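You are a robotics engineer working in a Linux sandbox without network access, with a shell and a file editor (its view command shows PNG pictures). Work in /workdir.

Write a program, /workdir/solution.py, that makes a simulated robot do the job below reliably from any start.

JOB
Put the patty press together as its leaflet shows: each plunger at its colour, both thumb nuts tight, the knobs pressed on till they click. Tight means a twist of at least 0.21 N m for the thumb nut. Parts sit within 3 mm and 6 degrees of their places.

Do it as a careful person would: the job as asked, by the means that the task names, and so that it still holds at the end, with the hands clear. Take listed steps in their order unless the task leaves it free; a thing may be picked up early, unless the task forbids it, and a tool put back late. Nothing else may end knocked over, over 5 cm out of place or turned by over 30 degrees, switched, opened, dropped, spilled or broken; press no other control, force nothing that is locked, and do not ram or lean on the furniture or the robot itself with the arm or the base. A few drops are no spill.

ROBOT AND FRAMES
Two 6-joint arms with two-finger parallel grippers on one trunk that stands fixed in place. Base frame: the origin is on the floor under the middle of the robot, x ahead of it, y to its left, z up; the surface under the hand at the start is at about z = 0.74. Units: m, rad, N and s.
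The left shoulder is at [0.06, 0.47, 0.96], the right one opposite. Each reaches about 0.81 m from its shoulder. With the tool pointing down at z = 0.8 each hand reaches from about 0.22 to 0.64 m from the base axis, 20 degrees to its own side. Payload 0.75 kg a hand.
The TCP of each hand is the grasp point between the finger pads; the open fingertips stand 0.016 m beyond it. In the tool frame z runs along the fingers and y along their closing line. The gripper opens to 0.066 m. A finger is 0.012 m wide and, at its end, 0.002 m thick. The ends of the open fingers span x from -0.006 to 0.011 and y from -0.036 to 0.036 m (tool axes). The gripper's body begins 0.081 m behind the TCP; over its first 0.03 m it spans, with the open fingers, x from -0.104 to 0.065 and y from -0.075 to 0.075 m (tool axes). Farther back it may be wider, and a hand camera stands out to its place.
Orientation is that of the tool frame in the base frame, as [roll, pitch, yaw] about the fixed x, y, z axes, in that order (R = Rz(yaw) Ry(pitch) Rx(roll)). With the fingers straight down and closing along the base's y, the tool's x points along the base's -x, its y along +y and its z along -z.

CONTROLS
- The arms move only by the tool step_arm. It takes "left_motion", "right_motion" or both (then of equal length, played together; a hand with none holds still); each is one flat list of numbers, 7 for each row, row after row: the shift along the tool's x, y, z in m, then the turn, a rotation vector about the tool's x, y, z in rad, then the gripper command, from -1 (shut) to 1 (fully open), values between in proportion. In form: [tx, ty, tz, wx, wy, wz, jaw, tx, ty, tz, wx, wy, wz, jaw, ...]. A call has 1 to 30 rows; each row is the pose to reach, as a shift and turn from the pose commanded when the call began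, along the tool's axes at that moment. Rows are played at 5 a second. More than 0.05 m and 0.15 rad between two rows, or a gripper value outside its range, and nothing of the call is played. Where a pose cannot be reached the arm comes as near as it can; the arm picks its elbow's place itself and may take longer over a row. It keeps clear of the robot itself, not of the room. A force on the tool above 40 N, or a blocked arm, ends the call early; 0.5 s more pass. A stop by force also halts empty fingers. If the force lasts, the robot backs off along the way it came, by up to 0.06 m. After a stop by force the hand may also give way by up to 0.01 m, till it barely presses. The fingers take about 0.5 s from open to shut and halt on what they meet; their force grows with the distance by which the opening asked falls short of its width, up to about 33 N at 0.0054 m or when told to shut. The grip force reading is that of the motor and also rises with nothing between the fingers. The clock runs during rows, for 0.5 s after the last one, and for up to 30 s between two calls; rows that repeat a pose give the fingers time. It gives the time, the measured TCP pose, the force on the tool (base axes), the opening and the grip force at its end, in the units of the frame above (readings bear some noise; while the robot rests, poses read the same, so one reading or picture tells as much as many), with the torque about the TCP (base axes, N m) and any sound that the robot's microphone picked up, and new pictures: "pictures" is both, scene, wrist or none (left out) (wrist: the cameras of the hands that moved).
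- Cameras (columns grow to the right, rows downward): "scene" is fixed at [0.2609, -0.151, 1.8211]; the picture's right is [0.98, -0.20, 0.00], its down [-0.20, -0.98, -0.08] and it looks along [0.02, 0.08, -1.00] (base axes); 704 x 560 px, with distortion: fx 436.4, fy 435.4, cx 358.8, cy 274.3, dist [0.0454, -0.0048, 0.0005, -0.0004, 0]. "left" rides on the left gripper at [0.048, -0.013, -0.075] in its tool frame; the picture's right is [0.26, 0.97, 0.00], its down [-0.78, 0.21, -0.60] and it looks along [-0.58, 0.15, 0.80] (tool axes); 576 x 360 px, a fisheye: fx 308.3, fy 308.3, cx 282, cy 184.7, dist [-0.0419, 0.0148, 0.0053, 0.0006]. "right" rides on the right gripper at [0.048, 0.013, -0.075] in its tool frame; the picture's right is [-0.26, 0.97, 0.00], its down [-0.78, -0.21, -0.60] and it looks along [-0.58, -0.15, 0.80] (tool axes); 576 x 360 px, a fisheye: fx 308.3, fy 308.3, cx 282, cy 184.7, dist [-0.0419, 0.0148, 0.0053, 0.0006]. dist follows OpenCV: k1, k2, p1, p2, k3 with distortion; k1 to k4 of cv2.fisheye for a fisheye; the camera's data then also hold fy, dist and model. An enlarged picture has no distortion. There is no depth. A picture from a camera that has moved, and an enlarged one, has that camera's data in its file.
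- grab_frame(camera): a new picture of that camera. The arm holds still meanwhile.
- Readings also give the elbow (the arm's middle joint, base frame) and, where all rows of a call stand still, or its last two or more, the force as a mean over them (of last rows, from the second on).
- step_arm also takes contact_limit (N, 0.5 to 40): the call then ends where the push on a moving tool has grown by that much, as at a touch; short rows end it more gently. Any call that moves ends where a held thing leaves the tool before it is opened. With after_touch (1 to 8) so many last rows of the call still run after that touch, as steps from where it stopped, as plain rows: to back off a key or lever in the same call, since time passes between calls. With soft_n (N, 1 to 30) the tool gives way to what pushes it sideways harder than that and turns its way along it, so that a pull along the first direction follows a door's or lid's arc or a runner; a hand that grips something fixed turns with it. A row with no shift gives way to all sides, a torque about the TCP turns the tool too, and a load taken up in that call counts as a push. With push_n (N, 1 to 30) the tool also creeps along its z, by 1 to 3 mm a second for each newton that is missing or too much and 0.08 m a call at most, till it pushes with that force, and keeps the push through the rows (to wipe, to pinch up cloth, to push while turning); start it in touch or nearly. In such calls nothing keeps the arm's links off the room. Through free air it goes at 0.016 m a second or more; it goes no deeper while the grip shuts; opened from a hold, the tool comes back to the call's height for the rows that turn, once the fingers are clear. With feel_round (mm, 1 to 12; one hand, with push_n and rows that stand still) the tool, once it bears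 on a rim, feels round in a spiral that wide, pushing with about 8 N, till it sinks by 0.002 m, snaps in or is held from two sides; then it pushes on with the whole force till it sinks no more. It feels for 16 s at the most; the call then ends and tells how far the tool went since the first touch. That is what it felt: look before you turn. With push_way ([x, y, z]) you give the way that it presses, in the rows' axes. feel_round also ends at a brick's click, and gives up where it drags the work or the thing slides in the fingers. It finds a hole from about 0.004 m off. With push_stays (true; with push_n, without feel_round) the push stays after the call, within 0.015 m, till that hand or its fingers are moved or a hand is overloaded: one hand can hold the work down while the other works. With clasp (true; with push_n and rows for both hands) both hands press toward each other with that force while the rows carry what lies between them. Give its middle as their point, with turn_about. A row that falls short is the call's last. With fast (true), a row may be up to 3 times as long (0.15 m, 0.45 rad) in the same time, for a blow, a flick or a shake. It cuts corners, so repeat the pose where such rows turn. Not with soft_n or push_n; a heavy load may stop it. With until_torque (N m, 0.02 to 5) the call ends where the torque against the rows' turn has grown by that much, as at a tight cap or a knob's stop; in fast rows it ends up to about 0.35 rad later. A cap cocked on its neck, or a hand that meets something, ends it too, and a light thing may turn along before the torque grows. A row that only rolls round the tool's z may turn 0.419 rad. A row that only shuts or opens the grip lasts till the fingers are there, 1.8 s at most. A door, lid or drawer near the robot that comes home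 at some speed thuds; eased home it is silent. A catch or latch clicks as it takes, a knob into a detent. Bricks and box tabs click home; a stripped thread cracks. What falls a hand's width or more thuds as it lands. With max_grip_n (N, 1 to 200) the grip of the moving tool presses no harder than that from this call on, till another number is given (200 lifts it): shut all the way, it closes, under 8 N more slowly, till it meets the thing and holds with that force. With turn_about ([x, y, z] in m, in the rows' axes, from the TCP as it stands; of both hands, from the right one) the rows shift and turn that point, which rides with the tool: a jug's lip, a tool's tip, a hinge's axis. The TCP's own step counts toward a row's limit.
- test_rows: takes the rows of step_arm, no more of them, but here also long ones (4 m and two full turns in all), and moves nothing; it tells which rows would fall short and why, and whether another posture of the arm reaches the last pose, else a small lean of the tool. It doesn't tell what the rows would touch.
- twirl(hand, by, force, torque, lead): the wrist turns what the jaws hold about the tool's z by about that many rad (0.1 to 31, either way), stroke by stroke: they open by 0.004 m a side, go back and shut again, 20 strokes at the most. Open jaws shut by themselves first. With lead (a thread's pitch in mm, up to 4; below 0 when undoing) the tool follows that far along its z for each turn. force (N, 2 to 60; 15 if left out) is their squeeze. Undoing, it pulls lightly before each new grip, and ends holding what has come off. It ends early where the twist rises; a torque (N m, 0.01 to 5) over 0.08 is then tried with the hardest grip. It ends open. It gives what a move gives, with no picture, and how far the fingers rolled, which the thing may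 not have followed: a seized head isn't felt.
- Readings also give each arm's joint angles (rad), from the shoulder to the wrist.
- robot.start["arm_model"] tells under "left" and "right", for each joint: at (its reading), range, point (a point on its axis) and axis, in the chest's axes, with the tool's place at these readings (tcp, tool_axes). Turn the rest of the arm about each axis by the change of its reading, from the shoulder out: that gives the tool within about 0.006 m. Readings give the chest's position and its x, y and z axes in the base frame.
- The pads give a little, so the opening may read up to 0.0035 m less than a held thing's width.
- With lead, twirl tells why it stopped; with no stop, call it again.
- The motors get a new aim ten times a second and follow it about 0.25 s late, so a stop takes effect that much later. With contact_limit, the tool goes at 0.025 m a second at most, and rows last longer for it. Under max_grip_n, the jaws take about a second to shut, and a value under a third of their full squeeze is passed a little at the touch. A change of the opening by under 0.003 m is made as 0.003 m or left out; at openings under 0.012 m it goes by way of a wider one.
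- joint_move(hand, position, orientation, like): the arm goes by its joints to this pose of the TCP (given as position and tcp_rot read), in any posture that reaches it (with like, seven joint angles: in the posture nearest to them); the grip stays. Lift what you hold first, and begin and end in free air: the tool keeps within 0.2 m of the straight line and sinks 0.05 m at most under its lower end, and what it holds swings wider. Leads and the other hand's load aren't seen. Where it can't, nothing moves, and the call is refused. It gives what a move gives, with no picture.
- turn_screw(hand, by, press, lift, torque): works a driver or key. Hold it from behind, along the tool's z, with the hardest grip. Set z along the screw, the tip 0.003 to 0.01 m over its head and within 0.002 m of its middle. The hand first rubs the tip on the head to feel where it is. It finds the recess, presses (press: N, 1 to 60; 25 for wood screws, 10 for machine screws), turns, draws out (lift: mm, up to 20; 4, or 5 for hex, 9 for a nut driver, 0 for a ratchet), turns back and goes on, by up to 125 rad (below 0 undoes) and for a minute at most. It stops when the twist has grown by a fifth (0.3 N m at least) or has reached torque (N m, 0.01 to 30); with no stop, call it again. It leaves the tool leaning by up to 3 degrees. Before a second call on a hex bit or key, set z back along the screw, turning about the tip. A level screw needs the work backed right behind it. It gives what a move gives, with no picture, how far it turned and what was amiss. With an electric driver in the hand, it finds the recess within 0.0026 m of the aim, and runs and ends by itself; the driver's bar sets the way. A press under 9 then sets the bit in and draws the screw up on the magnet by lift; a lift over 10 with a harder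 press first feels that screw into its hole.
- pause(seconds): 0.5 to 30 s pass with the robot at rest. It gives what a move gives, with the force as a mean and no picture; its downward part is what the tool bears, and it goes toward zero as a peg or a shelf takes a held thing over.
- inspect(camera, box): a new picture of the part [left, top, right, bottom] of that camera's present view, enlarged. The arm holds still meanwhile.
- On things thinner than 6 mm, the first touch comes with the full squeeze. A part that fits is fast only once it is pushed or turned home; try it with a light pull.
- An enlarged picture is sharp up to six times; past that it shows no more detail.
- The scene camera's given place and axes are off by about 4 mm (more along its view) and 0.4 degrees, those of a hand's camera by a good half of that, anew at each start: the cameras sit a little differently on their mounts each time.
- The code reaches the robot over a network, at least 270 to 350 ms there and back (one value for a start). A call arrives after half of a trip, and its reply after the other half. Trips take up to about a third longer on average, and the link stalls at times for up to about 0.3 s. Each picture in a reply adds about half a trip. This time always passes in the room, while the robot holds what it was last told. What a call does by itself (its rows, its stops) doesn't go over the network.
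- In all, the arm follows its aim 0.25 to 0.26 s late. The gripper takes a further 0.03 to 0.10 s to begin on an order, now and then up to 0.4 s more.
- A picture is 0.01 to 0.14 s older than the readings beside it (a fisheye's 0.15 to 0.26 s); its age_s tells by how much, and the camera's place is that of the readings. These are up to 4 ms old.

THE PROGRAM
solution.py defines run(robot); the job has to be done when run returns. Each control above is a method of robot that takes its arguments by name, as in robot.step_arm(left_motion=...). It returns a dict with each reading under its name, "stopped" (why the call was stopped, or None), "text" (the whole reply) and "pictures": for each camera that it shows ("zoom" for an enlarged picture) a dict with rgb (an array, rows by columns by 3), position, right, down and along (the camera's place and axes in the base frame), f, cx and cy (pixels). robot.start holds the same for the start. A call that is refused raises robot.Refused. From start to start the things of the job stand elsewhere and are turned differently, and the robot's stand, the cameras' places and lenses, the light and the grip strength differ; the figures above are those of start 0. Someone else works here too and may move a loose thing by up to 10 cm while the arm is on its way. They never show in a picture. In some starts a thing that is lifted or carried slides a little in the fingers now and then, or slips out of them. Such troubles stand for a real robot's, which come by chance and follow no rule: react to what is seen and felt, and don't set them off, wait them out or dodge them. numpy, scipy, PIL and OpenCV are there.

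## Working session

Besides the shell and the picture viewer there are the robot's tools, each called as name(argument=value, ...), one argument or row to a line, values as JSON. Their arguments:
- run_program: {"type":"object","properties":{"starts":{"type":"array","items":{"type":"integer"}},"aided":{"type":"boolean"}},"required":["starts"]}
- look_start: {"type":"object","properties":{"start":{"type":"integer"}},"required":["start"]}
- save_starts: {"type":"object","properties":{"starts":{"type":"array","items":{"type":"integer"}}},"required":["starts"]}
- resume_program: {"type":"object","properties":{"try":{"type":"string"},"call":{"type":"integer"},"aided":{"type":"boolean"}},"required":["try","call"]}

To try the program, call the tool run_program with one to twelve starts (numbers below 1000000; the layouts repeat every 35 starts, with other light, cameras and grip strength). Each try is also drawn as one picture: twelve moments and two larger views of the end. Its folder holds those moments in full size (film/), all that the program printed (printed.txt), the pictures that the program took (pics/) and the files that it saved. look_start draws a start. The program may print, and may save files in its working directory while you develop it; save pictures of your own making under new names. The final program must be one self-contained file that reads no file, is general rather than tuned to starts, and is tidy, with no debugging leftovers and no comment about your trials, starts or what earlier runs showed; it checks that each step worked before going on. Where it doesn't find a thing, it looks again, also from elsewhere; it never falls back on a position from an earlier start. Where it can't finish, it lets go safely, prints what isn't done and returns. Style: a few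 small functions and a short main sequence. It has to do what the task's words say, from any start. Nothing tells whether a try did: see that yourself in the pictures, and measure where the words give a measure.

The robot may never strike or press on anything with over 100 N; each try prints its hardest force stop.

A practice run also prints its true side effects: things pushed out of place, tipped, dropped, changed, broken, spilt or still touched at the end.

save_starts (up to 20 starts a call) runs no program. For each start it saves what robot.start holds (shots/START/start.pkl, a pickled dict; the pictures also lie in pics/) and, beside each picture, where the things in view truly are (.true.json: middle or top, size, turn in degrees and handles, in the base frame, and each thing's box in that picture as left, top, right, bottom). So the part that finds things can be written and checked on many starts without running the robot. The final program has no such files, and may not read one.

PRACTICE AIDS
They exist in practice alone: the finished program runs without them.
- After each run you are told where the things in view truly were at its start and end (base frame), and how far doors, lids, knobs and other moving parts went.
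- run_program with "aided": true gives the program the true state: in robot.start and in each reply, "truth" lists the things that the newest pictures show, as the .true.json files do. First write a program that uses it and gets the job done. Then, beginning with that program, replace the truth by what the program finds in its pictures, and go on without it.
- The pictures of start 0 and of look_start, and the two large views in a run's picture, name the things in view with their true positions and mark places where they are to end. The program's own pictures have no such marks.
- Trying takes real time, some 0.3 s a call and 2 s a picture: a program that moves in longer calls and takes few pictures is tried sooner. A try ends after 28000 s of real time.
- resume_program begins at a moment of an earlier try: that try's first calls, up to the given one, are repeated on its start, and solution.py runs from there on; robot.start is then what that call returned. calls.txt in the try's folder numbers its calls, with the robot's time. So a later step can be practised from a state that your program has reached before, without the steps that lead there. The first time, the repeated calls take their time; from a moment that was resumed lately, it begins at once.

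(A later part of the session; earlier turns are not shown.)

```bash
cd /workdir && cat src/c_vision.py src/d_survey.py
```

```text
# ---------------------------------------------------------------- pictures

WOOD = np.array([1.0, 0.81, 0.58])


def ramp(value, low, high):
    return np.clip((value - low) / (high - low), 0, 1)


def likeness(rgb, tone):
    """How much colours, scaled so that the table reads as WOOD, look like a tone (0 to 1)."""
    if tone[0] == '-':
        return 1 - likeness(rgb, tone[1:])
    red, green, blue = np.moveaxis(np.maximum(rgb, 0) + 0.03, -1, 0)
    warm, cool = np.log(red / green), np.log(blue / green)
    if tone == 'teal':
        return ramp(warm, 0.0, -0.45) * ramp(cool, -0.45, -0.25) * ramp(cool, 0.35, 0.2)
    if tone == 'green':
        return ramp(warm, 0.0, -0.45) * ramp(cool, -0.15, -0.35)
    if tone == 'blue':
        return ramp(warm, 0.0, -0.35) * ramp(cool, 0.1, 0.3)
    if tone == 'red':
        return ramp(warm, 0.35, 0.7) * ramp(cool, -0.55, -0.35)
    if tone in ('yellow', 'brass'):
        return ramp(cool, -0.42, -0.85 if tone == 'yellow' else -0.7) * ramp(warm, -0.2, 0) * ramp(red, 0.15, 0.35)
    if tone == 'grey':
        return ramp(cool, -0.3, -0.1) * ramp(abs(warm), 0.3, 0.15) * ramp(green, 0.15, 0.45)
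    if tone == 'black':
        return ramp(red + green + blue, 1.6, 0.9) * ramp(abs(warm), 0.6, 0.4)
    if tone == 'hole':
        return ramp(red, 0.65, 0.3)
    return ramp(abs(warm - 0.21), 0.2, 0.1) * ramp(abs(cool + 0.37), 0.27, 0.17) * ramp(red, 0.25, 0.45)


def wood_colour(rgb):
    pixels = rgb[::3, ::3].reshape(-1, 3) + 1.0
    warm, cool = np.log(pixels[:, 0] / pixels[:, 1]), np.log(pixels[:, 2] / pixels[:, 1])
    wood = (warm > 0.04) & (warm < 0.45) & (cool < -0.15) & (cool > -0.65) & (pixels[:, 0] > 60)
    return np.median(pixels[wood], axis=0) if wood.sum() > 300 else 140 * WOOD


class View:
    """A picture with its camera."""

    def __init__(self, picture, wood=None):
        self.lens = picture
        self.frame = pose(picture['position'], Rotation.from_matrix(
            np.column_stack([picture['right'], picture['down'], picture['along']])).as_matrix())
        self.wood = wood_colour(picture['rgb']) if wood is None else wood
        self.rgb = cv2.GaussianBlur((picture['rgb'] * (WOOD / self.wood)).astype(np.float32), (0, 0), 0.7)
        self.size = np.array(self.rgb.shape[1::-1])

    @property
    def eye(self):
        return self.frame[:3, 3]

    def project(self, points):
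        x, y, z = np.moveaxis((points - self.eye) @ self.frame[:3, :3], -1, 0)
        lens, across = self.lens, np.hypot(x, y) + 1e-12
        if lens.get('model') == 'fisheye':
            angle = np.arctan2(across, z)
            scale = angle * np.polyval([*lens['dist'][::-1], 1], angle ** 2) / across
        else:
            scale = 1 / np.maximum(z, 1e-6)
            scale = scale * np.polyval([*lens.get('dist', (0, 0))[1::-1], 1], (across * scale) ** 2)
        return np.stack([lens['cx'] + lens['f'] * scale * x, lens['cy'] + lens.get('fy', lens['f']) * scale * y], -1)

    def covers(self, pixels, margin=0):
        return ((pixels >= margin) & (pixels <= self.size - 1 - margin)).all(-1)

    def sample(self, pixels, image=None):
        grid = np.clip(pixels, -1, self.size).astype(np.float32)
        return cv2.remap(self.rgb if image is None else image, grid[..., 0], grid[..., 1], cv2.INTER_LINEAR,
                         borderMode=cv2.BORDER_REPLICATE)


def border(view, corners, spacing):
    """Points along a convex shape's border as the view sees it, and the same points nudged outward."""
    sight = corners.mean(0) - view.eye
    sight /= norm(sight)
    side = np.cross(sight, np.eye(3)[np.argmin(abs(sight))])
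    side /= norm(side)
    rays = corners - view.eye
    if (rays @ sight).min() < 0.002:
        return np.zeros((2, 0, 3))
    flat = rays @ np.c_[side, np.cross(sight, side)] / (rays @ sight)[:, None]
    order = cv2.convexHull((1e3 * flat).astype(np.float32), returnPoints=False).ravel()
    start, end = rays[order], rays[np.roll(order, -1)]
    normal = np.cross(end, start)
    span = norm(normal, axis=1) / (norm(start, axis=1) * norm(end, axis=1)) * view.lens['f']
    total = np.r_[0, np.cumsum(span)]
    count = int(np.clip(total[-1] / spacing, 12, 400))
    along = np.interp((np.arange(count) + 0.5) / count * total[-1], total, np.arange(len(total)))
    edge = along.astype(int)
    points = view.eye + start[edge] + (along - edge)[:, None] * (end - start)[edge]
    return np.array([points, points + 0.1 * MM * normal[edge] / norm(normal[edge], axis=1)[:, None]])


class Edges:
    """The borders of some parts that a view should show, given all things that may hide them."""

    def __init__(self, view, parts, things, spacing=4.0):
        found = [(border(view, carry(part.frame, corners), spacing), tone, index)
                 for index, part in enumerate(parts) for corners, tone in part.outlines()]
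        points, outside = np.concatenate([pair for pair, _, _ in found], axis=1)
        tones = np.concatenate([[tone] * pair.shape[1] for pair, tone, _ in found])
        owner = np.concatenate([[index] * pair.shape[1] for pair, _, index in found]).astype(int)
        shown = view.covers(view.project(points), 4)
        for thing in things:
            back = inv(thing.frame)
            own = owner == (parts.index(thing) if thing in parts else -1)
            for chosen, margin in ((own & shown, -0.2 * MM), (~own & shown, 1.0 * MM)):
                for solid in thing.solids if chosen.any() else ():
                    shown[chosen] &= ~solid.blocks(carry(back, view.eye), carry(back, points[chosen]), margin)
        self.points, self.outside, self.tones, self.owner = points[shown], outside[shown], tones[shown], owner[shown]

    def in_picture(self, view, motion):
        pixels = view.project(carry(motion, self.points))
        normals = view.project(carry(motion, self.outside)) - pixels
        return pixels, normals / (norm(normals, axis=1)[:, None] + 1e-12)

    def search(self, view, motion, reach):
        """Looks across each border for the step out of its tone; gives pixels, normals and strengths."""
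        pixels, normals = self.in_picture(view, motion)
        steps = np.arange(-np.ceil(reach) - 2.5, np.ceil(reach) + 2.6, 0.5)
        line = view.sample(pixels[:, None] + steps[:, None] * normals[:, None])
        like = np.zeros(line.shape[:2])
        for tone in set(self.tones):
            like[self.tones == tone] = likeness(line[self.tones == tone], tone)
        slope = norm(line[:, 6:-4] - line[:, 4:-6], axis=2)
        drop = np.clip(like[:, 1:-9] - like[:, 9:-1], 0, 1)
        steps, rows = steps[5:-5], np.arange(len(line))
        peak = np.pad((slope[:, 1:-1] >= slope[:, :-2]) & (slope[:, 1:-1] >= slope[:, 2:]), ((0, 0), (1, 1)))
        strength = peak * drop * ramp(slope, 0.01, 0.06)
        best = np.argmax(strength * slope ** 0.3 * (1 - 0.5 * (steps / steps[-1]) ** 2), axis=1).clip(1, len(steps) - 2)
        before, top, after = (slope[rows, best + k] for k in (-1, 0, 1))
        offset = steps[best] + 0.25 * np.clip((after - before) / (2 * top - before - after + 1e-9), -1, 1)
        found = pixels + offset[:, None] * normals
        return found, normals, ramp(strength[rows, best], 0.1, 0.5) * view.covers(found, 2)


class Fit:
    """The rigid motion about a pivot that brings parts onto their borders in some views.

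    spread holds how far (m, rad) each of the six ways is expected to be off; 0 holds that way fixed.
    support tells for each part how much of its expected border was found, and seen how much was expected.
    """

    def __init__(self, views, parts, things, pivot, spread, reaches=(8, 4, 2), six=np.zeros(6)):
        edges = [(view, Edges(view, parts, things)) for view in views]
        edges = [(view, edge) for view, edge in edges if len(edge.points)]
        self.six, self.pivot, self.spread = np.array(six, float), pivot, np.array(spread, float)
        self.seen, self.support, self.doubt = np.zeros(len(parts)), np.zeros(len(parts)), self.spread
        if edges:
            for reach in reaches:
                found = [edge.search(view, self.motion, reach) for view, edge in edges]
                for width in (reach / 2, reach / 3, reach / 4):
                    misfit, strength = self.improve(edges, found, max(width, 0.5))
            owner = np.concatenate([edge.owner for _, edge in edges])
            self.seen = np.bincount(owner, minlength=len(parts))
            self.support = np.bincount(owner, strength * (abs(misfit) < 1.5), len(parts)) / np.maximum(self.seen, 1)

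    @property
    def motion(self):
        return twist(self.six, self.pivot)

    def improve(self, edges, found, width):
        def misfit_at(six):
            motion = twist(six, self.pivot)
            return np.concatenate([((view.project(carry(motion, edge.points)) - pixels) * normals).sum(1)
                                   for (view, edge), (pixels, normals, _) in zip(edges, found)])
        misfit, strength = misfit_at(self.six), np.concatenate([strength for _, _, strength in found])
        slopes = np.stack([(misfit_at(self.six + 1e-6 * way) - misfit) * 1e6 for way in np.eye(6)], 1) * self.spread
        weight = strength / (1 + (misfit / (2 * width)) ** 2) ** 2
        cover = inv(slopes.T @ (weight[:, None] * slopes) + np.eye(6))
        step = -cover @ (slopes.T @ (weight * misfit) + self.six / (self.spread + 1e-12))
        self.six, self.doubt = self.six + step * self.spread, np.sqrt(np.diag(cover)) * self.spread
        return misfit + slopes @ step, strength


def best_guess(view, parts, things, pivot, guesses):
    """Of many motions (rows of six), the one that lays the parts' borders best onto the picture."""
    edges = Edges(view, parts, things, spacing=10.0)
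    if not len(edges.points):
        return np.zeros(6)
    _, normals = edges.in_picture(view, np.eye(4))
    moved = np.einsum('gij,nj->gni', turn(guesses[:, 3:]), edges.points - pivot) + pivot + guesses[:, None, :3]
    pixels, score = view.project(moved), np.zeros(len(guesses))
    for tone in set(edges.tones):
        like, pick = cv2.GaussianBlur(likeness(view.rgb, tone).astype(np.float32), (0, 0), 2.0), edges.tones == tone
        at, out = pixels[:, pick], 3 * normals[pick]
        score += ((view.sample(at - out, like) - view.sample(at + out, like)) * view.covers(at)).sum(1)
    return guesses[np.argmax(score)]


def grid(*ranges):
    """All combinations of (half width, step) ranges; 0 stands for a way that is held."""
    axes = [np.arange(-r[0], r[0] + 1e-9, r[1]) if r else [0.0] for r in ranges]
    return np.stack(np.meshgrid(*axes, indexing='ij'), -1).reshape(-1, len(axes))


# ---------------------------------------------------------------- finding the parts from above

CELL = 1.5 * MM
ON_TABLE = (5 * MM, 5 * MM, 0, 0, 0, 0)
# kind, tone, how many, and the height and radius (mm) of its round top
ROUND_PARTS = [('disc', 'teal', 3, 10, 23.5), ('ring', 'grey', 3, 42, 28), ('spacer', 'black', 2, 40, 11),
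               *[('plunger', tone, 1, 8, 23.5) for tone in COLOURS], *[('knob', tone, 1, 20, 18) for tone in COLOURS],
               ('nut', 'brass', 2, 15, 15)]


class Plan:
    """Views flattened onto level planes over a rectangle of the table."""

    def __init__(self, views, low, high):
        self.views = views
        self.xy = np.stack(np.meshgrid(*[np.arange(a, b, CELL) for a, b in zip(low, high)], indexing='ij'), -1)

    def likeness(self, tone, height):
        points = np.dstack([self.xy, np.full(self.xy.shape[:2], TABLE + height * MM)])
        rgb = np.zeros(points.shape, np.float32)
        for view in self.views:
            pixels = view.project(points)
            rgb = np.where(view.covers(pixels, 1)[..., None], view.sample(pixels), rgb)
        return likeness(rgb, tone).astype(np.float32)

    def peaks(self, score, count, apart):
        score = score.copy()
        for _ in range(count):
            at = np.unravel_index(np.argmax(score), score.shape)
            if score[at] > 0.15:
                yield self.xy[at], score[at]
            score[norm(self.xy - self.xy[at], axis=2) < apart] = 0


def band_mean(image, inner, outer):
    """The mean over a round band (mm) about each cell of a plan."""
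    span = np.arange(-int(outer * MM / CELL) - 1, int(outer * MM / CELL) + 2) * CELL / MM
    distance = np.hypot(span[:, None], span)
    kernel = ((distance >= inner) & (distance <= outer)).astype(np.float32)
    return cv2.filter2D(image, -1, kernel / kernel.sum())


def round_score(plan, kind, tone, height, radius):
    like = plan.likeness(tone, height)
    if kind == 'ring':
        score = (band_mean(like, 25.3, 27.7) - band_mean(like, 30, 34)) * band_mean(plan.likeness('hole', height), 0, 18)
    elif kind == 'nut':
        score = (band_mean(like, 6, 14) - band_mean(like, 18, 22)) * band_mean(plan.likeness('hole', height), 0, 2.5)
    else:
        score = np.minimum(band_mean(like, 0, radius / 2), band_mean(like, 0.75 * radius, radius - 1))
        score -= band_mean(like, radius + 1.5, radius + 5.5)
    return score * ramp(band_mean(plan.likeness('wood', 0), radius + 5, radius + 25), 0.15, 0.45)


def settle(views, part, things, spread=ON_TABLE, reaches=(5, 3, 2)):
    """Moves a part's frame onto its borders in the views and tells how much of them was found."""
    fit = Fit(views, [part], things, part.place.copy(), spread, reaches)
    part.frame = fit.motion @ part.frame
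    return fit.support[0] if fit.seen[0] >= 12 else 0.0


def long_blobs(plan, mask, length, width):
    """The frames of the mask's patches that are about this long and wide (mm)."""
    for contour in cv2.findContours(mask.astype(np.uint8), cv2.RETR_EXTERNAL, cv2.CHAIN_APPROX_NONE)[0]:
        corners = plan.xy[0, 0] + CELL * cv2.boxPoints(cv2.minAreaRect(contour))[:, ::-1]
        short, long = sorted([corners[1] - corners[0], corners[2] - corners[1]], key=norm)
        if abs(norm(long) / MM - length) < 0.12 * length and abs(norm(short) / MM - width) < 0.3 * width + 3:
            yield pose([*corners.mean(0), TABLE], turn(UP * np.arctan(-long[0] / (long[1] + 1e-9))))


def find_base(views, plan):
    """The base, from its row of three coloured labels."""
    tones = [plan.likeness(tone, PLATE) for tone in COLOURS]
    row = cv2.morphologyEx(cv2.morphologyEx(1.0 * (sum(tones) > 0.5), cv2.MORPH_OPEN, np.ones((3, 3))),
                           cv2.MORPH_CLOSE, np.ones((15, 15)))
    found = []
    for frame in long_blobs(plan, row, 182, 13):
        for half_turn in (0, np.pi):
            middle = frame @ pose(axes=turn(UP * half_turn)) @ pose([39 * MM, 0, 0])
            spots = (carry(middle, [(-39 * MM, y * MM, 0) for y in PEGS])[:, :2] - plan.xy[0, 0]) / CELL
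            labels = [COLOURS[np.argmax([like[tuple(spot.round().astype(int))] for like in tones])] for spot in spots]
            base = Part('base', 'grey', middle, labels)
            if len(set(labels)) == 3:
                found.append((settle(views, base, [base], (5 * MM, 5 * MM, 0, 0, 0, 3 * DEG)), base))
    return max(found, key=lambda pair: pair[0]) if found else (0, None)


def find_loose(views, plan, known):
    """The loose parts that stand upright in the plan, apart from the known things."""
    parts = []
    for frame in long_blobs(plan, plan.likeness('blue', 6) > 0.5, 270, 34):
        bar = Part('bar', 'blue', frame)
        if settle(views, bar, known + [bar], (5 * MM, 5 * MM, 0, 0, 0, 3 * DEG)) > 0.5:
            parts.append(bar)
    for kind, tone, count, height, radius in ROUND_PARTS:
        found = []
        for xy, score in plan.peaks(round_score(plan, kind, tone, height, radius), count + 3, 1.5 * radius * MM):
            part = Part(kind, tone, pose([*xy, TABLE]))
            if not any(overlap(part, other) for other in known + parts):
                found.append((settle(views, part, known + parts + [part]), score, part))
        found.sort(key=lambda entry: -entry[0] * entry[1])
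        if DEBUG: print(kind, tone, [(round(float(s), 2), round(float(t), 2)) for s, t, _ in found])
        parts += [part for support, _, part in found[:count] if support > 0.4]
    return parts


def overlap(part, other):
    """Whether a part's middle lies within another thing's outline, seen from above."""
    corners = carry(other.frame, np.concatenate([solid.corners for solid in other.solids]))[:, :2]
    return cv2.pointPolygonTest(cv2.convexHull(corners.astype(np.float32)), tuple(part.place[:2]), True) > -5 * MM
```

```bash
cd /workdir && cat dev/rec.py dev/kin.py dev/ld.py dev/lib.py dev/t_loc.py dev/t_fing2.py dev/e3.py dev/t_sv.py dev/mont.py
```

```text
# ---- dev recorder ----
import pickle as _pk
class Rec:
    def __init__(s, robot):
        s._r=robot; s.Refused=robot.Refused; s.start=robot.start; s._f=open('log.pkl','wb'); s.n=0
        s._dump('start',{},robot.start)
    def _dump(s,name,kw,r):
        _pk.dump((s.n,name,kw,r),s._f); s._f.flush(); s.n+=1
    def note(s,name,**kw):
        _pk.dump((s.n,'note:'+name,kw,None),s._f); s._f.flush()
    def __getattr__(s,name):
        def call(**kw):
            try: r=getattr(s._r,name)(**kw)
            except s.Refused as e:
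                print('REFUSED',name,e); raise
            s._dump(name,kw,r); return r
        return call
import numpy as np
from scipy.spatial.transform import Rotation as Rot
def rv(v): return Rot.from_rotvec(v).as_matrix()
def pose(p,R):
    T=np.eye(4); T[:3,:3]=R; T[:3,3]=p; return T
def read_pose(r,h): return pose(r[h+'_position'],Rot.from_euler('xyz',r[h+'_tcp_rot']).as_matrix())
SH={'left':np.array([.06,.47,.96]),'right':np.array([.06,-.47,.96])}
def tool_R(az,lean,spin=0.):
    return rv([0,0,az])@rv([0,-lean,0])@np.diag([-1.,1,-1])@rv([0,0,spin])
def radial(h,p,lean,spin=0.):
    d=np.array(p)-SH[h]; return pose(p,tool_R(np.arctan2(d[1],d[0]),lean,spin))
def rows_to(C,T,jaw,step=.03,turn=.12,hold=2):
    D=np.linalg.inv(C)@T; t=D[:3,3]; w=Rot.from_matrix(D[:3,:3]).as_rotvec()
    n=int(max(1,np.ceil(np.linalg.norm(t)/step),np.ceil(np.linalg.norm(w)/turn)))
    return [[*(t*min(1,k/n)),*(w*min(1,k/n)),jaw] for k in range(1,n+1+hold)]
def flat(rows): return [float(x) for r in rows for x in r]
class A:
    def __init__(s,robot,h): s.r=robot; s.h=h; s.C=read_pose(robot.start,h); s.jaw=1.
    def jm(s,T):
        r=s.r.joint_move(hand=s.h,position=[float(x) for x in T[:3,3]],orientation=[float(x) for x in Rot.from_matrix(T[:3,:3]).as_euler('xyz')]); s.C=T; s.r.note('cmd',h=s.h,C=T); return r
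    def go(s,T,step=.03,hold=2,**kw):
        rows=rows_to(s.C,T,s.jaw,step,hold=hold)
        while len(rows)>30:
            m=rows[25]; M=s.C@pose(m[:3],rv(m[3:6])); s.go(M,step,0); rows=rows_to(s.C,T,s.jaw,step,hold=hold)
        r=s.r.step_arm(**{s.h+'_motion':flat(rows)},**kw); s.C=T; s.r.note('cmd',h=s.h,C=T)
        if r['stopped']: print('STOPPED',r['stopped'])
        return r
def err(r,h,T):
    M=read_pose(r,h); return np.round((M[:3,3]-T[:3,3])*1e3,1), np.round(np.degrees(Rot.from_matrix(M[:3,:3]@T[:3,:3].T).as_rotvec()),2)
L1=np.hypot(.06,.3); A1=np.arctan2(.06,.3); L2=.3; L3=.2
SG={'left':-1,'right':1}
def fk(h,q):
    s=SG[h]
    R=rv([0,0,s*q[0]])@rv([0,q[1],0]); p=SH[h]+R@[.06,0,.3]
    R=R@rv([0,q[2],0]); p=p+R@[0,0,L2]
    R=R@rv([0,0,s*q[3]])@rv([0,q[4],0]); p=p+R@[0,0,L3]
    return pose(p,R@rv([0,0,s*q[5]]))
def ik(h,T):
    s=SG[h]; w=T[:3,3]-L3*T[:3,2]-SH[h]
    az=np.arctan2(w[1],w[0]); r=np.hypot(w[0],w[1]); d=np.linalg.norm(w)
    bend=np.arccos(np.clip((d*d-L1*L1-L2*L2)/(2*L1*L2),-1,1))
    up=np.arctan2(r,w[2])-np.arctan2(L2*np.sin(bend),L1+L2*np.cos(bend))
    q1=up-A1; q2=bend+A1
    M=(rv([0,0,az])@rv([0,q1+q2,0])).T@T[:3,:3]
    a,b,c=Rot.from_matrix(M).as_euler('ZYZ')
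    return np.array([s*az,q1,q2,s*a,b,s*c])
def joints(r,h): return np.delete(r[h+'_joint angles'],2)
def qrows(a,qs):
    out=[]
    for q in qs:
        D=np.linalg.inv(a.C)@fk(a.h,q); out.append([*D[:3,3],*Rot.from_matrix(D[:3,:3]).as_rotvec(),a.jaw])
    return out
def qgo(a,qs,**kw):
    r=a.r.step_arm(**{a.h+'_motion':flat(qrows(a,qs))},**kw); a.C=fk(a.h,qs[-1]); a.r.note('cmd',h=a.h,C=a.C); return r
def cam_of(p): return pose(p['position'],np.column_stack([p['right'],p['down'],p['along']]))
def proj(p,X,T=None):
    T=cam_of(p) if T is None else T
    x=(np.asarray(X,float)-T[:3,3])@T[:3,:3]; r=np.hypot(x[...,0],x[...,1])+1e-12; d=p.get('dist')
    if p.get('model')=='fisheye':
        t=np.arctan2(r,x[...,2]); k=t*(1+d[0]*t**2+d[1]*t**4+d[2]*t**6+d[3]*t**8)/r
    else:
        k=1/x[...,2]
        if d is not None: k=k*(1+d[0]*(r*k)**2+d[1]*(r*k)**4)
    return np.stack([p['cx']+p['f']*k*x[...,0],p['cy']+p.get('fy',p['f'])*k*x[...,1]],-1)
def zoom_at(robot,h,p,X,half):
    u=proj(p,X); H,W=p['rgb'].shape[:2]
    u=np.clip(u,half,[W-half,H-half])
    return robot.inspect(camera=h,box=[int(u[0]-half),int(u[1]-half),int(u[0]+half),int(u[1]+half)])
import pickle,sys,numpy as np
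np.set_printoptions(suppress=True,linewidth=200,precision=4)
def load(run):
    import glob
    f=open(glob.glob(f'/workdir/runs/{run}*/log.pkl')[0],'rb'); out=[]
    while True:
        try: out.append(pickle.load(f))
        except Exception: return out
DATA=['006_start1']+['007_start%d'%k for k in (2,3,4,5,7,8,11,12)]
def load(run):
    import glob
    g=glob.glob(f'/workdir/runs/{run}/log.pkl') or glob.glob(f'/workdir/runs/{run}*/log.pkl')
    f=open(g[0],'rb'); out=[]
    while True:
        try: out.append(pickle.load(f))
        except Exception: return out
import glob
DEBUG=False
for _f in sorted(glob.glob('/workdir/src/[a-y]_*.py')): exec(compile(open(_f).read(),_f,'exec'))
from ld import load,DATA
from mont import mont
def draw(view,parts,things,scale=1,motion=np.eye(4),reach=2):
    img=cv2.resize(view.lens['rgb'],None,fx=scale,fy=scale,interpolation=cv2.INTER_CUBIC).copy()
    e=Edges(view,parts,things)
    if len(e.points):
        px,_=e.in_picture(view,motion); f,n,s=e.search(view,motion,reach)
        for p,q,w in zip(px,f,s):
            c=(0,255,0) if w>.5 and norm(p-q)<1.5 else (255,0,255)
            cv2.circle(img,tuple(int(round(((x+.5)*scale-.5)*16)) for x in p),14,c,-1,cv2.LINE_AA,4)
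    return img
def survey_of(L):
    V=[View(r['pictures']['zoom']) for n,name,kw,r in L if name=='inspect' and kw['camera']=='scene'][:5]
    plan=Plan(V,(.2,-.5),(.8,.6)); s,base=find_base(V,plan)
    return V,base,find_loose(V,plan,[base]),s
def wrist_pics(L,h=None):
    out=[];last=None
    for n,name,kw,r in L:
        if r is None: continue
        if 'left_position' in r: last=r
        for c,p in r.get('pictures',{}).items():
            cam=kw['camera'] if c=='zoom' else c
            if cam!='scene' and (h is None or cam==h): out.append((cam,p,last,n))
    return out
exec(open('lib.py').read())
from kin import read_pose,joints,fk,ik
import pickle,time
FING=np.r_[box_shape((-2.6,7.3),(0.2,2.0),(16.9,)),box_shape((-19.5,16.4),(4.9,23.3),(-30,))]
CARR=np.r_[box_shape((-19.5,18),(4,48),(-27,)),box_shape((-30,24),(4,48),(-70,))]
SOLIDS['finger']=[Solid(FING),Solid(CARR)]
def fingers(T,w): return [Part('finger','black',T@np.diag([1,s,1,1])@pose([0,w/2,0])) for s in (1,-1)]
out=[];ims=[]
for run in DATA:
    L=load(run); V,base,parts,s=survey_of(L); parts=parts+[base]
    for i,(h,p,r,n) in enumerate(wrist_pics(L)[2:]):
        v=View(p); T=read_pose(r,h); th=parts+fingers(T,r[h+'_width']); t=time.time()
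        six=best_guess(v,parts,th,v.eye,grid(0,0,0,*[(8*DEG,1.33*DEG)]*3))
        M=twist(six,v.eye); M0=np.eye(4)
        for reaches in ((14,8,5),(4,2,2)):
            v.frame=inv(M)@v.frame; T=inv(M)@T; th=parts+fingers(T,r[h+'_width'])
            f=Fit([v],parts,th,v.eye.copy(),[.02]*3+[.05]*3,reaches); M=f.motion
        v.frame=inv(M)@v.frame; T=inv(M)@T
        R=read_pose(r,h); g=gap(R,T); sup=(f.support*f.seen).sum()/f.seen.sum()
        out.append((run,h,R,T,sup,f.doubt,joints(r,h)))
        if run in DATA[:2]: print(run,h,i,'mm',(g[:3]*1e3).round(1),'deg',(g[3:]/DEG).round(2),'dq',((ik(h,T)-ik(h,R))*1e3).round(0),'sup',round(sup,2),f.seen.sum(),(f.doubt*1e3).round(1),round(time.time()-t,1))
        if run==DATA[0] and i in (1,2,4,5,10,12): ims.append(draw(v,parts,parts+fingers(T,r[h+'_width'])))
pickle.dump(out,open('loc.pkl','wb')); mont(ims,3)
print([round(o[4],2) for o in out])
exec(open('lib.py').read())
from kin import read_pose
from scipy.optimize import least_squares
import pickle
P=[('r0',p,r,'right') for c,p,r,n in wrist_pics(load('005'),'right') if 'dist' in p][-4:-1]
for run in DATA:
    W=wrist_pics(load(run))
    for i in (4,6,7,12,14,15): c,p,r,n=W[i]; P.append((run+c,p,r,c))
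keys=sorted(set(k for k,*_ in P))
def shape(g,w,s):
    c=np.r_[box_shape((g[0],g[1]),(g[2],g[3]),(g[4],)),box_shape((g[5],g[6]),(g[7],g[8]),(-30,))]
    return (c+[0,w/2,0])*[1,s,1]
g=np.array([-4,8,0,2,16,-19,19,4,16.]); off={k:np.zeros(6) for k in keys}
class FP(Part):
    def __init__(s,c,T): s.frame=T; s.solids=[Solid(c)]; s.tone='black'; s.kind='f'; s.labels=()
V=[View(p) for k,p,r,h in P]
for it,reach in enumerate((14,10,6,4,3,2,2)):
    obs=[]
    for (k,p,r,h),v in zip(P,V):
        T=read_pose(r,h)@twist(off[k],np.zeros(3))
        for s in (1,-1):
            c=shape(g,r[h+'_width'],s); f=FP(c,T); e=Edges(v,[f],[],3.)
            loc=carry(inv(T),e.points); keep=loc[:,2]>-.012
            fo,n,st=e.search(v,np.eye(4),reach); keep&=st>.5
            # barycentric weights
            W=np.zeros((len(loc),8))
            for i,x in enumerate(loc):
                best=min(((norm(np.cross(x-c[a],c[b]-c[a]))/norm(c[b]-c[a]),a,b) for a in range(8) for b in range(a)))
                _,a,b=best; t=(x-c[a])@(c[b]-c[a])/norm(c[b]-c[a])**2; W[i,a]=1-t; W[i,b]=t
            obs.append((k,v,read_pose(r,h),r[h+'_width'],s,W[keep],fo[keep],n[keep]))
    def res(x):
        o={k:x[9+6*i:15+6*i] for i,k in enumerate(keys)}
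        out=[((v.project(carry(T@twist(o[k]*[MM,MM,MM,DEG,DEG,DEG],np.zeros(3)),W@shape(x[:9],w,s)))-fo)*n).sum(1)*.5 for k,v,T,w,s,W,fo,n in obs]
        return np.concatenate(out+[x[9:]/np.tile([1.5,1.5,1.5,.2,.2,.2],len(keys)),[(x[4]-16)/1,(x[3]-x[2]-2)/.3,(x[1]-x[0]-12)/1]])
    x=np.r_[g,np.concatenate([off[k]/[MM,MM,MM,DEG,DEG,DEG] for k in keys])]
    sol=least_squares(res,x,loss='soft_l1',max_nfev=6); x=sol.x; g=x[:9]
    off={k:x[9+6*i:15+6*i]*[MM,MM,MM,DEG,DEG,DEG] for i,k in enumerate(keys)}
    print(reach,g.round(2),2*sol.fun.std())
print(x[9:].reshape(-1,6).round(2)[::2]); print(x[9:].reshape(-1,6).std(0).round(2))
ims=[]
for i in (0,2,3,7):
    k,p,r,h=P[i]; T=read_pose(r,h)@twist(off[k],np.zeros(3)); ims.append(draw(V[i],[FP(shape(g,r[h+'_width'],s),T) for s in(1,-1)],[],2)[100:500,150:1000])
mont(ims,2)
def run(robot):
    robot=Rec(robot)
    L,R=A(robot,'left'),A(robot,'right')
    L.jm(radial('left',[.28,.62,1.03],0)); R.jm(radial('right',[.28,-.62,1.03],0))
    r=robot.grab_frame(camera='scene'); p=r['pictures']['scene']
    bar=[t for t in r['truth'] if t['name']=='bridge bar'] if isinstance(r['truth'],list) else [t for t in r['truth']['scene'] if t['name']=='bridge bar']
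    bx,by=bar[0]['centre'][:2]
    for x0,x1 in ((.23,.78),):
      for y0,y1 in ((-.46,-.12),(-.17,.17),(.12,.46)):
        u=proj(p,[[x,by+y,z] for x in (x0,x1) for y in (y0,y1) for z in (.74,.8)])
        lo=np.maximum(u.min(0),0); hi=np.minimum(u.max(0),[704,560])
        robot.inspect(camera='scene',box=[int(lo[0]),int(lo[1]),int(hi[0]),int(hi[1])])
    for h,a,s in (('right',R,-1),('left',L,1)):
        for pp,lean,spin in (([.36,by+.22*s,1.0],0,0),([bx+.03,by+.1*s,.95],0.3,-.8*s),([bx+.09,by+.07*s,.92],0.4,0),([bx+.09,by+.07*s,.92],0.4,1.5*s),([bx+.09,by+.07*s,.92],0.4,2.8*s),([.55,by+.25*s,.92],0.3,2.8*s),([.4,by+.22*s,.92],0.,2.8*s),([.4,by+.22*s,.92],0.,1.4*s)):
            T=radial(h,pp,lean,spin)
            r=a.go(T,pictures='wrist',hold=3)
        a.go(radial(h,[.3,.55*s,1.05],0),pictures='none')
exec(open('lib.py').read())
import time
ims=[]
for i,run in enumerate(DATA):
    DEBUG=i in(0,8)
    L=load(run); t=time.time(); V,base,parts,s=survey_of(L); tr=L[3][3]['truth']
    P=[];Q=[];N=[]
    for x in tr:
        c=[p for p in parts if p.kind==x['name'].split()[-1] or (p.kind=='spacer' and 'spacer' in x['name'])]
        c=min(c,key=lambda p:norm(p.place[:2]-x['centre'][:2])) if c else None
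        if c is None or norm(c.place[:2]-x['centre'][:2])>.025: print('MISSING',x['name']); continue
        P.append(c.place[:2]);Q.append(x['centre'][:2]);N.append(c.kind)
    P=np.array(P);Q=np.array(Q); A=np.c_[P,np.ones(len(P))]; M=np.linalg.lstsq(A,Q,rcond=None)[0]; e=(A@M-Q)*1e3
    print(run,len(parts),'base',np.round(base.place,3),round(np.degrees(turn_of(base.frame[:3,:3])[2]),1),base.labels,round(s,2),'scale',np.linalg.svd(M[:2])[1].round(4),'rms',e.std().round(2),'max',abs(e).max().round(2),N[np.argmax(abs(e).max(1))],'t',round(time.time()-t,1))
    ims.append(draw(V[1],parts+[base],parts+[base]))
mont([ims[0],ims[8]],2)
import sys,glob
from PIL import Image
def mont(fs,cols,out='/workdir/pics/a.png',scale=1.0):
    ims=[Image.open(f).convert('RGB') if isinstance(f,str) else Image.fromarray(f) for f in fs]
    ims=[i.resize((int(i.width*scale),int(i.height*scale)),Image.LANCZOS) if scale!=1 else i for i in ims]
    w=max(i.width for i in ims); h=max(i.height for i in ims)
    o=Image.new('RGB',(cols*w,((len(ims)+cols-1)//cols)*h))
    for k,i in enumerate(ims): o.paste(i,((k%cols)*w,(k//cols)*h))
    o.save(out)
if __name__=='__main__':
    mont(sys.argv[3:],int(sys.argv[1]),scale=float(sys.argv[2]))
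```

View /workdir/start0/pics/000_scene.png

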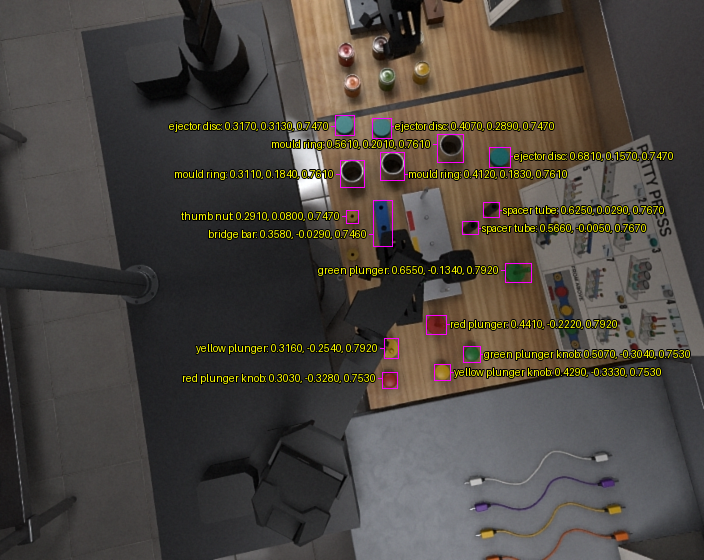

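```bash
cd /workdir && ls runs runs/005* runs/005*/pics pics; cat runs/005*/calls.txt | cut -c1-200 | head -70; cat dev/e2.py
```

```text
pics:
a.png
leaf.png
ov.png

runs:
002_start0
003_start0
004_start0
005_start0
006_start1
007_start11
007_start12
007_start2
007_start3
007_start4
007_start5
007_start7
007_start8

runs/005_start0:
calls.txt
film
film.png
log.pkl
pics
printed.txt
solution.py

runs/005_start0/pics:
000_left.json
000_left.png
000_right.json
000_right.png
000_scene.json
000_scene.png
005_right.json
005_right.png
007_right.json
007_right.png
008_zoom.json
008_zoom.png
009_zoom.json
009_zoom.png
010_zoom.json
010_zoom.png
011_zoom.json
011_zoom.png
014_right.json
014_right.png
016_left.json
016_left.png
019_left.json
019_left.png
020_zoom.json
020_zoom.png
021_zoom.json
021_zoom.png
022_zoom.json
022_zoom.png
024_left.json
024_left.png
027_left.json
027_left.png
029_left.json
029_left.png
030_zoom.json
030_zoom.png
031_zoom.json
031_zoom.png
034_left.json
034_left.png
038_left.json
038_left.png
040_left.json
040_left.png
043_left.json
043_left.png
044_right.json
044_right.png
046_left.json
046_left.png
047_right.json
047_right.png
050_left.json
050_left.png
051_right.json
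051_right.png
053_left.json
053_left.png
054_right.json
054_right.png
055_zoom.json
055_zoom.png
058_zoom.json
058_zoom.png
1 1.5 s joint_move
2 3.4 s joint_move
3 5.9 s step_arm
4 6.2 s grab_frame
5 8.1 s step_arm
6 8.4 s grab_frame
7 9.0 s inspect
8 9.5 s inspect
9 10.0 s inspect
10 10.6 s inspect
11 12.6 s step_arm
12 13.0 s grab_frame
13 16.6 s step_arm
14 17.0 s grab_frame
15 19.4 s step_arm
16 19.7 s grab_frame
17 20.3 s inspect
18 20.8 s inspect
19 21.3 s inspect
20 23.8 s step_arm
21 24.1 s grab_frame
22 26.9 s step_arm
23 27.3 s grab_frame
24 29.3 s step_arm
25 29.7 s grab_frame
26 30.2 s inspect
27 30.7 s inspect
28 33.2 s step_arm
29 33.5 s grab_frame
30 36.8 s step_arm
31 39.8 s step_arm
32 40.2 s grab_frame
33 44.4 s step_arm
34 44.7 s grab_frame
35 47.2 s step_arm
36 47.6 s grab_frame
37 48.1 s grab_frame
38 50.6 s step_arm
39 50.9 s grab_frame
40 51.5 s grab_frame
41 53.7 s step_arm
42 54.1 s grab_frame
43 54.6 s grab_frame
44 57.0 s step_arm
45 57.4 s grab_frame
46 57.9 s grab_frame
47 58.4 s inspect
48 61.1 s step_arm
49 61.4 s inspect
50 66.0 s step_arm
51 68.7 s step_arm
52 69.8 s step_arm
53 70.9 s step_arm
54 72.0 s step_arm
55 73.0 s step_arm
56 74.2 s step_arm
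57 75.4 s step_arm
58 76.5 s step_arm
59 77.6 s step_arm
60 78.7 s step_arm
61 79.8 s step_arm
62 80.8 s step_arm
63 81.9 s step_arm
64 82.9 s step_arm
65 84.0 s step_arm
66 85.0 s step_arm
67 86.1 s step_arm
68 87.2 s step_arm
69 88.2 s step_arm
70 89.3 s step_arm
def run(robot):
    robot=Rec(robot)
    L,R=A(robot,'left'),A(robot,'right')
    L.jm(radial('left',[.3,.5,1.05],0)); R.jm(radial('right',[.3,-.4,1.05],0))
    def look(a,T,pts,half=70):
        a.go(T,pictures='none'); p=robot.grab_frame(camera=a.h)['pictures'][a.h]
        for X in pts: zoom_at(robot,a.h,p,X,half)
    # close views
    look(R,radial('right',[.36,-.30,.95],.6),[])
    look(R,radial('right',[.36,-.30,.89],.6),[[.441,-.222,.80],[.441,-.222,.84],[.507,-.304,.75],[.46,-.14,.81]])
    look(R,radial('right',[.36,-.30,.95],.6),[])
    look(L,radial('left',[.42,.22,.95],.5),[])
    look(L,pose([.42,.14,.88],tool_R(-1.2,.5)),[[.47,.09,.81],[.47,.04,.755],[.566,-.005,.767]])
    look(L,radial('left',[.42,.22,.95],.5),[])
    look(L,pose([.33,.37,.9],tool_R(-.8,.3)),[])
    look(L,pose([.36,.36,.83],tool_R(-1.,.3)),[[.407,.289,.747],[.412,.183,.761]])
    look(L,pose([.33,.37,.95],tool_R(-.8,.3)),[])
    # gripper seen from the other hand
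    R.go(pose([.42,-.06,.98],tool_R(0,0)),pictures='none')
    look(L,pose([.4,.16,1.05],tool_R(-1.57,1.0)),[])
    R.go(pose([.42,-.06,.98],tool_R(1.57,0)),pictures='none'); robot.grab_frame(camera='left')
    for j in (.5,0,-.5,-1):
        R.jaw=j; r=R.go(R.C,hold=5,pictures='none'); print(j,r['right_width'],r['right_grasp_force']); robot.grab_frame(camera='left'); robot.grab_frame(camera='right')
    robot.inspect(camera='right',box=[220,60,340,180])
    R.jaw=1; R.go(R.C,hold=5,pictures='none'); robot.inspect(camera='right',box=[150,40,410,200])
    L.go(radial('left',[.3,.5,1.05],0),pictures='none')
    # joint friction
    T=radial('right',[.47,-.03,.95],.35); R.go(T,pictures='none'); q0=ik('right',T)
    for j in range(6):
        for d in (10,20,30,40,50,60,50,40,30,20,10,0,-10,-20,-30,-40,-30,-20,-10,0,10):
            q=q0.copy(); q[j]+=d*1e-3
            r=qgo(R,[q],pictures='none'); print(j,d,np.round((ik('right',read_pose(r,'right'))-q0)*1e3,1),np.round((joints(r,'right')-q0)*1e3),r['right_wrist_force'],r['right_wrist_torque'])
    amp=np.array([10,26,28,7,14,10])*1e-3
    for k in range(8):
        qgo(R,[q0+np.random.choice([-.05,.05],6)]*2,pictures='none')
        n=(6,10)[k%2]
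        r=qgo(R,[q0+amp*(-1)**i*(1.3-1.3*i/n) for i in range(n+1) for _ in range(1+k//4)],pictures='none'); print('dither',n,np.round((ik('right',read_pose(r,'right'))-q0)*1e3,1),*err(r,'right',T))
    for k in range(3):
        r=robot.pause(seconds=3); print('pause',np.round((ik('right',read_pose(r,'right'))-q0)*1e3,1),*err(r,'right',T))
```

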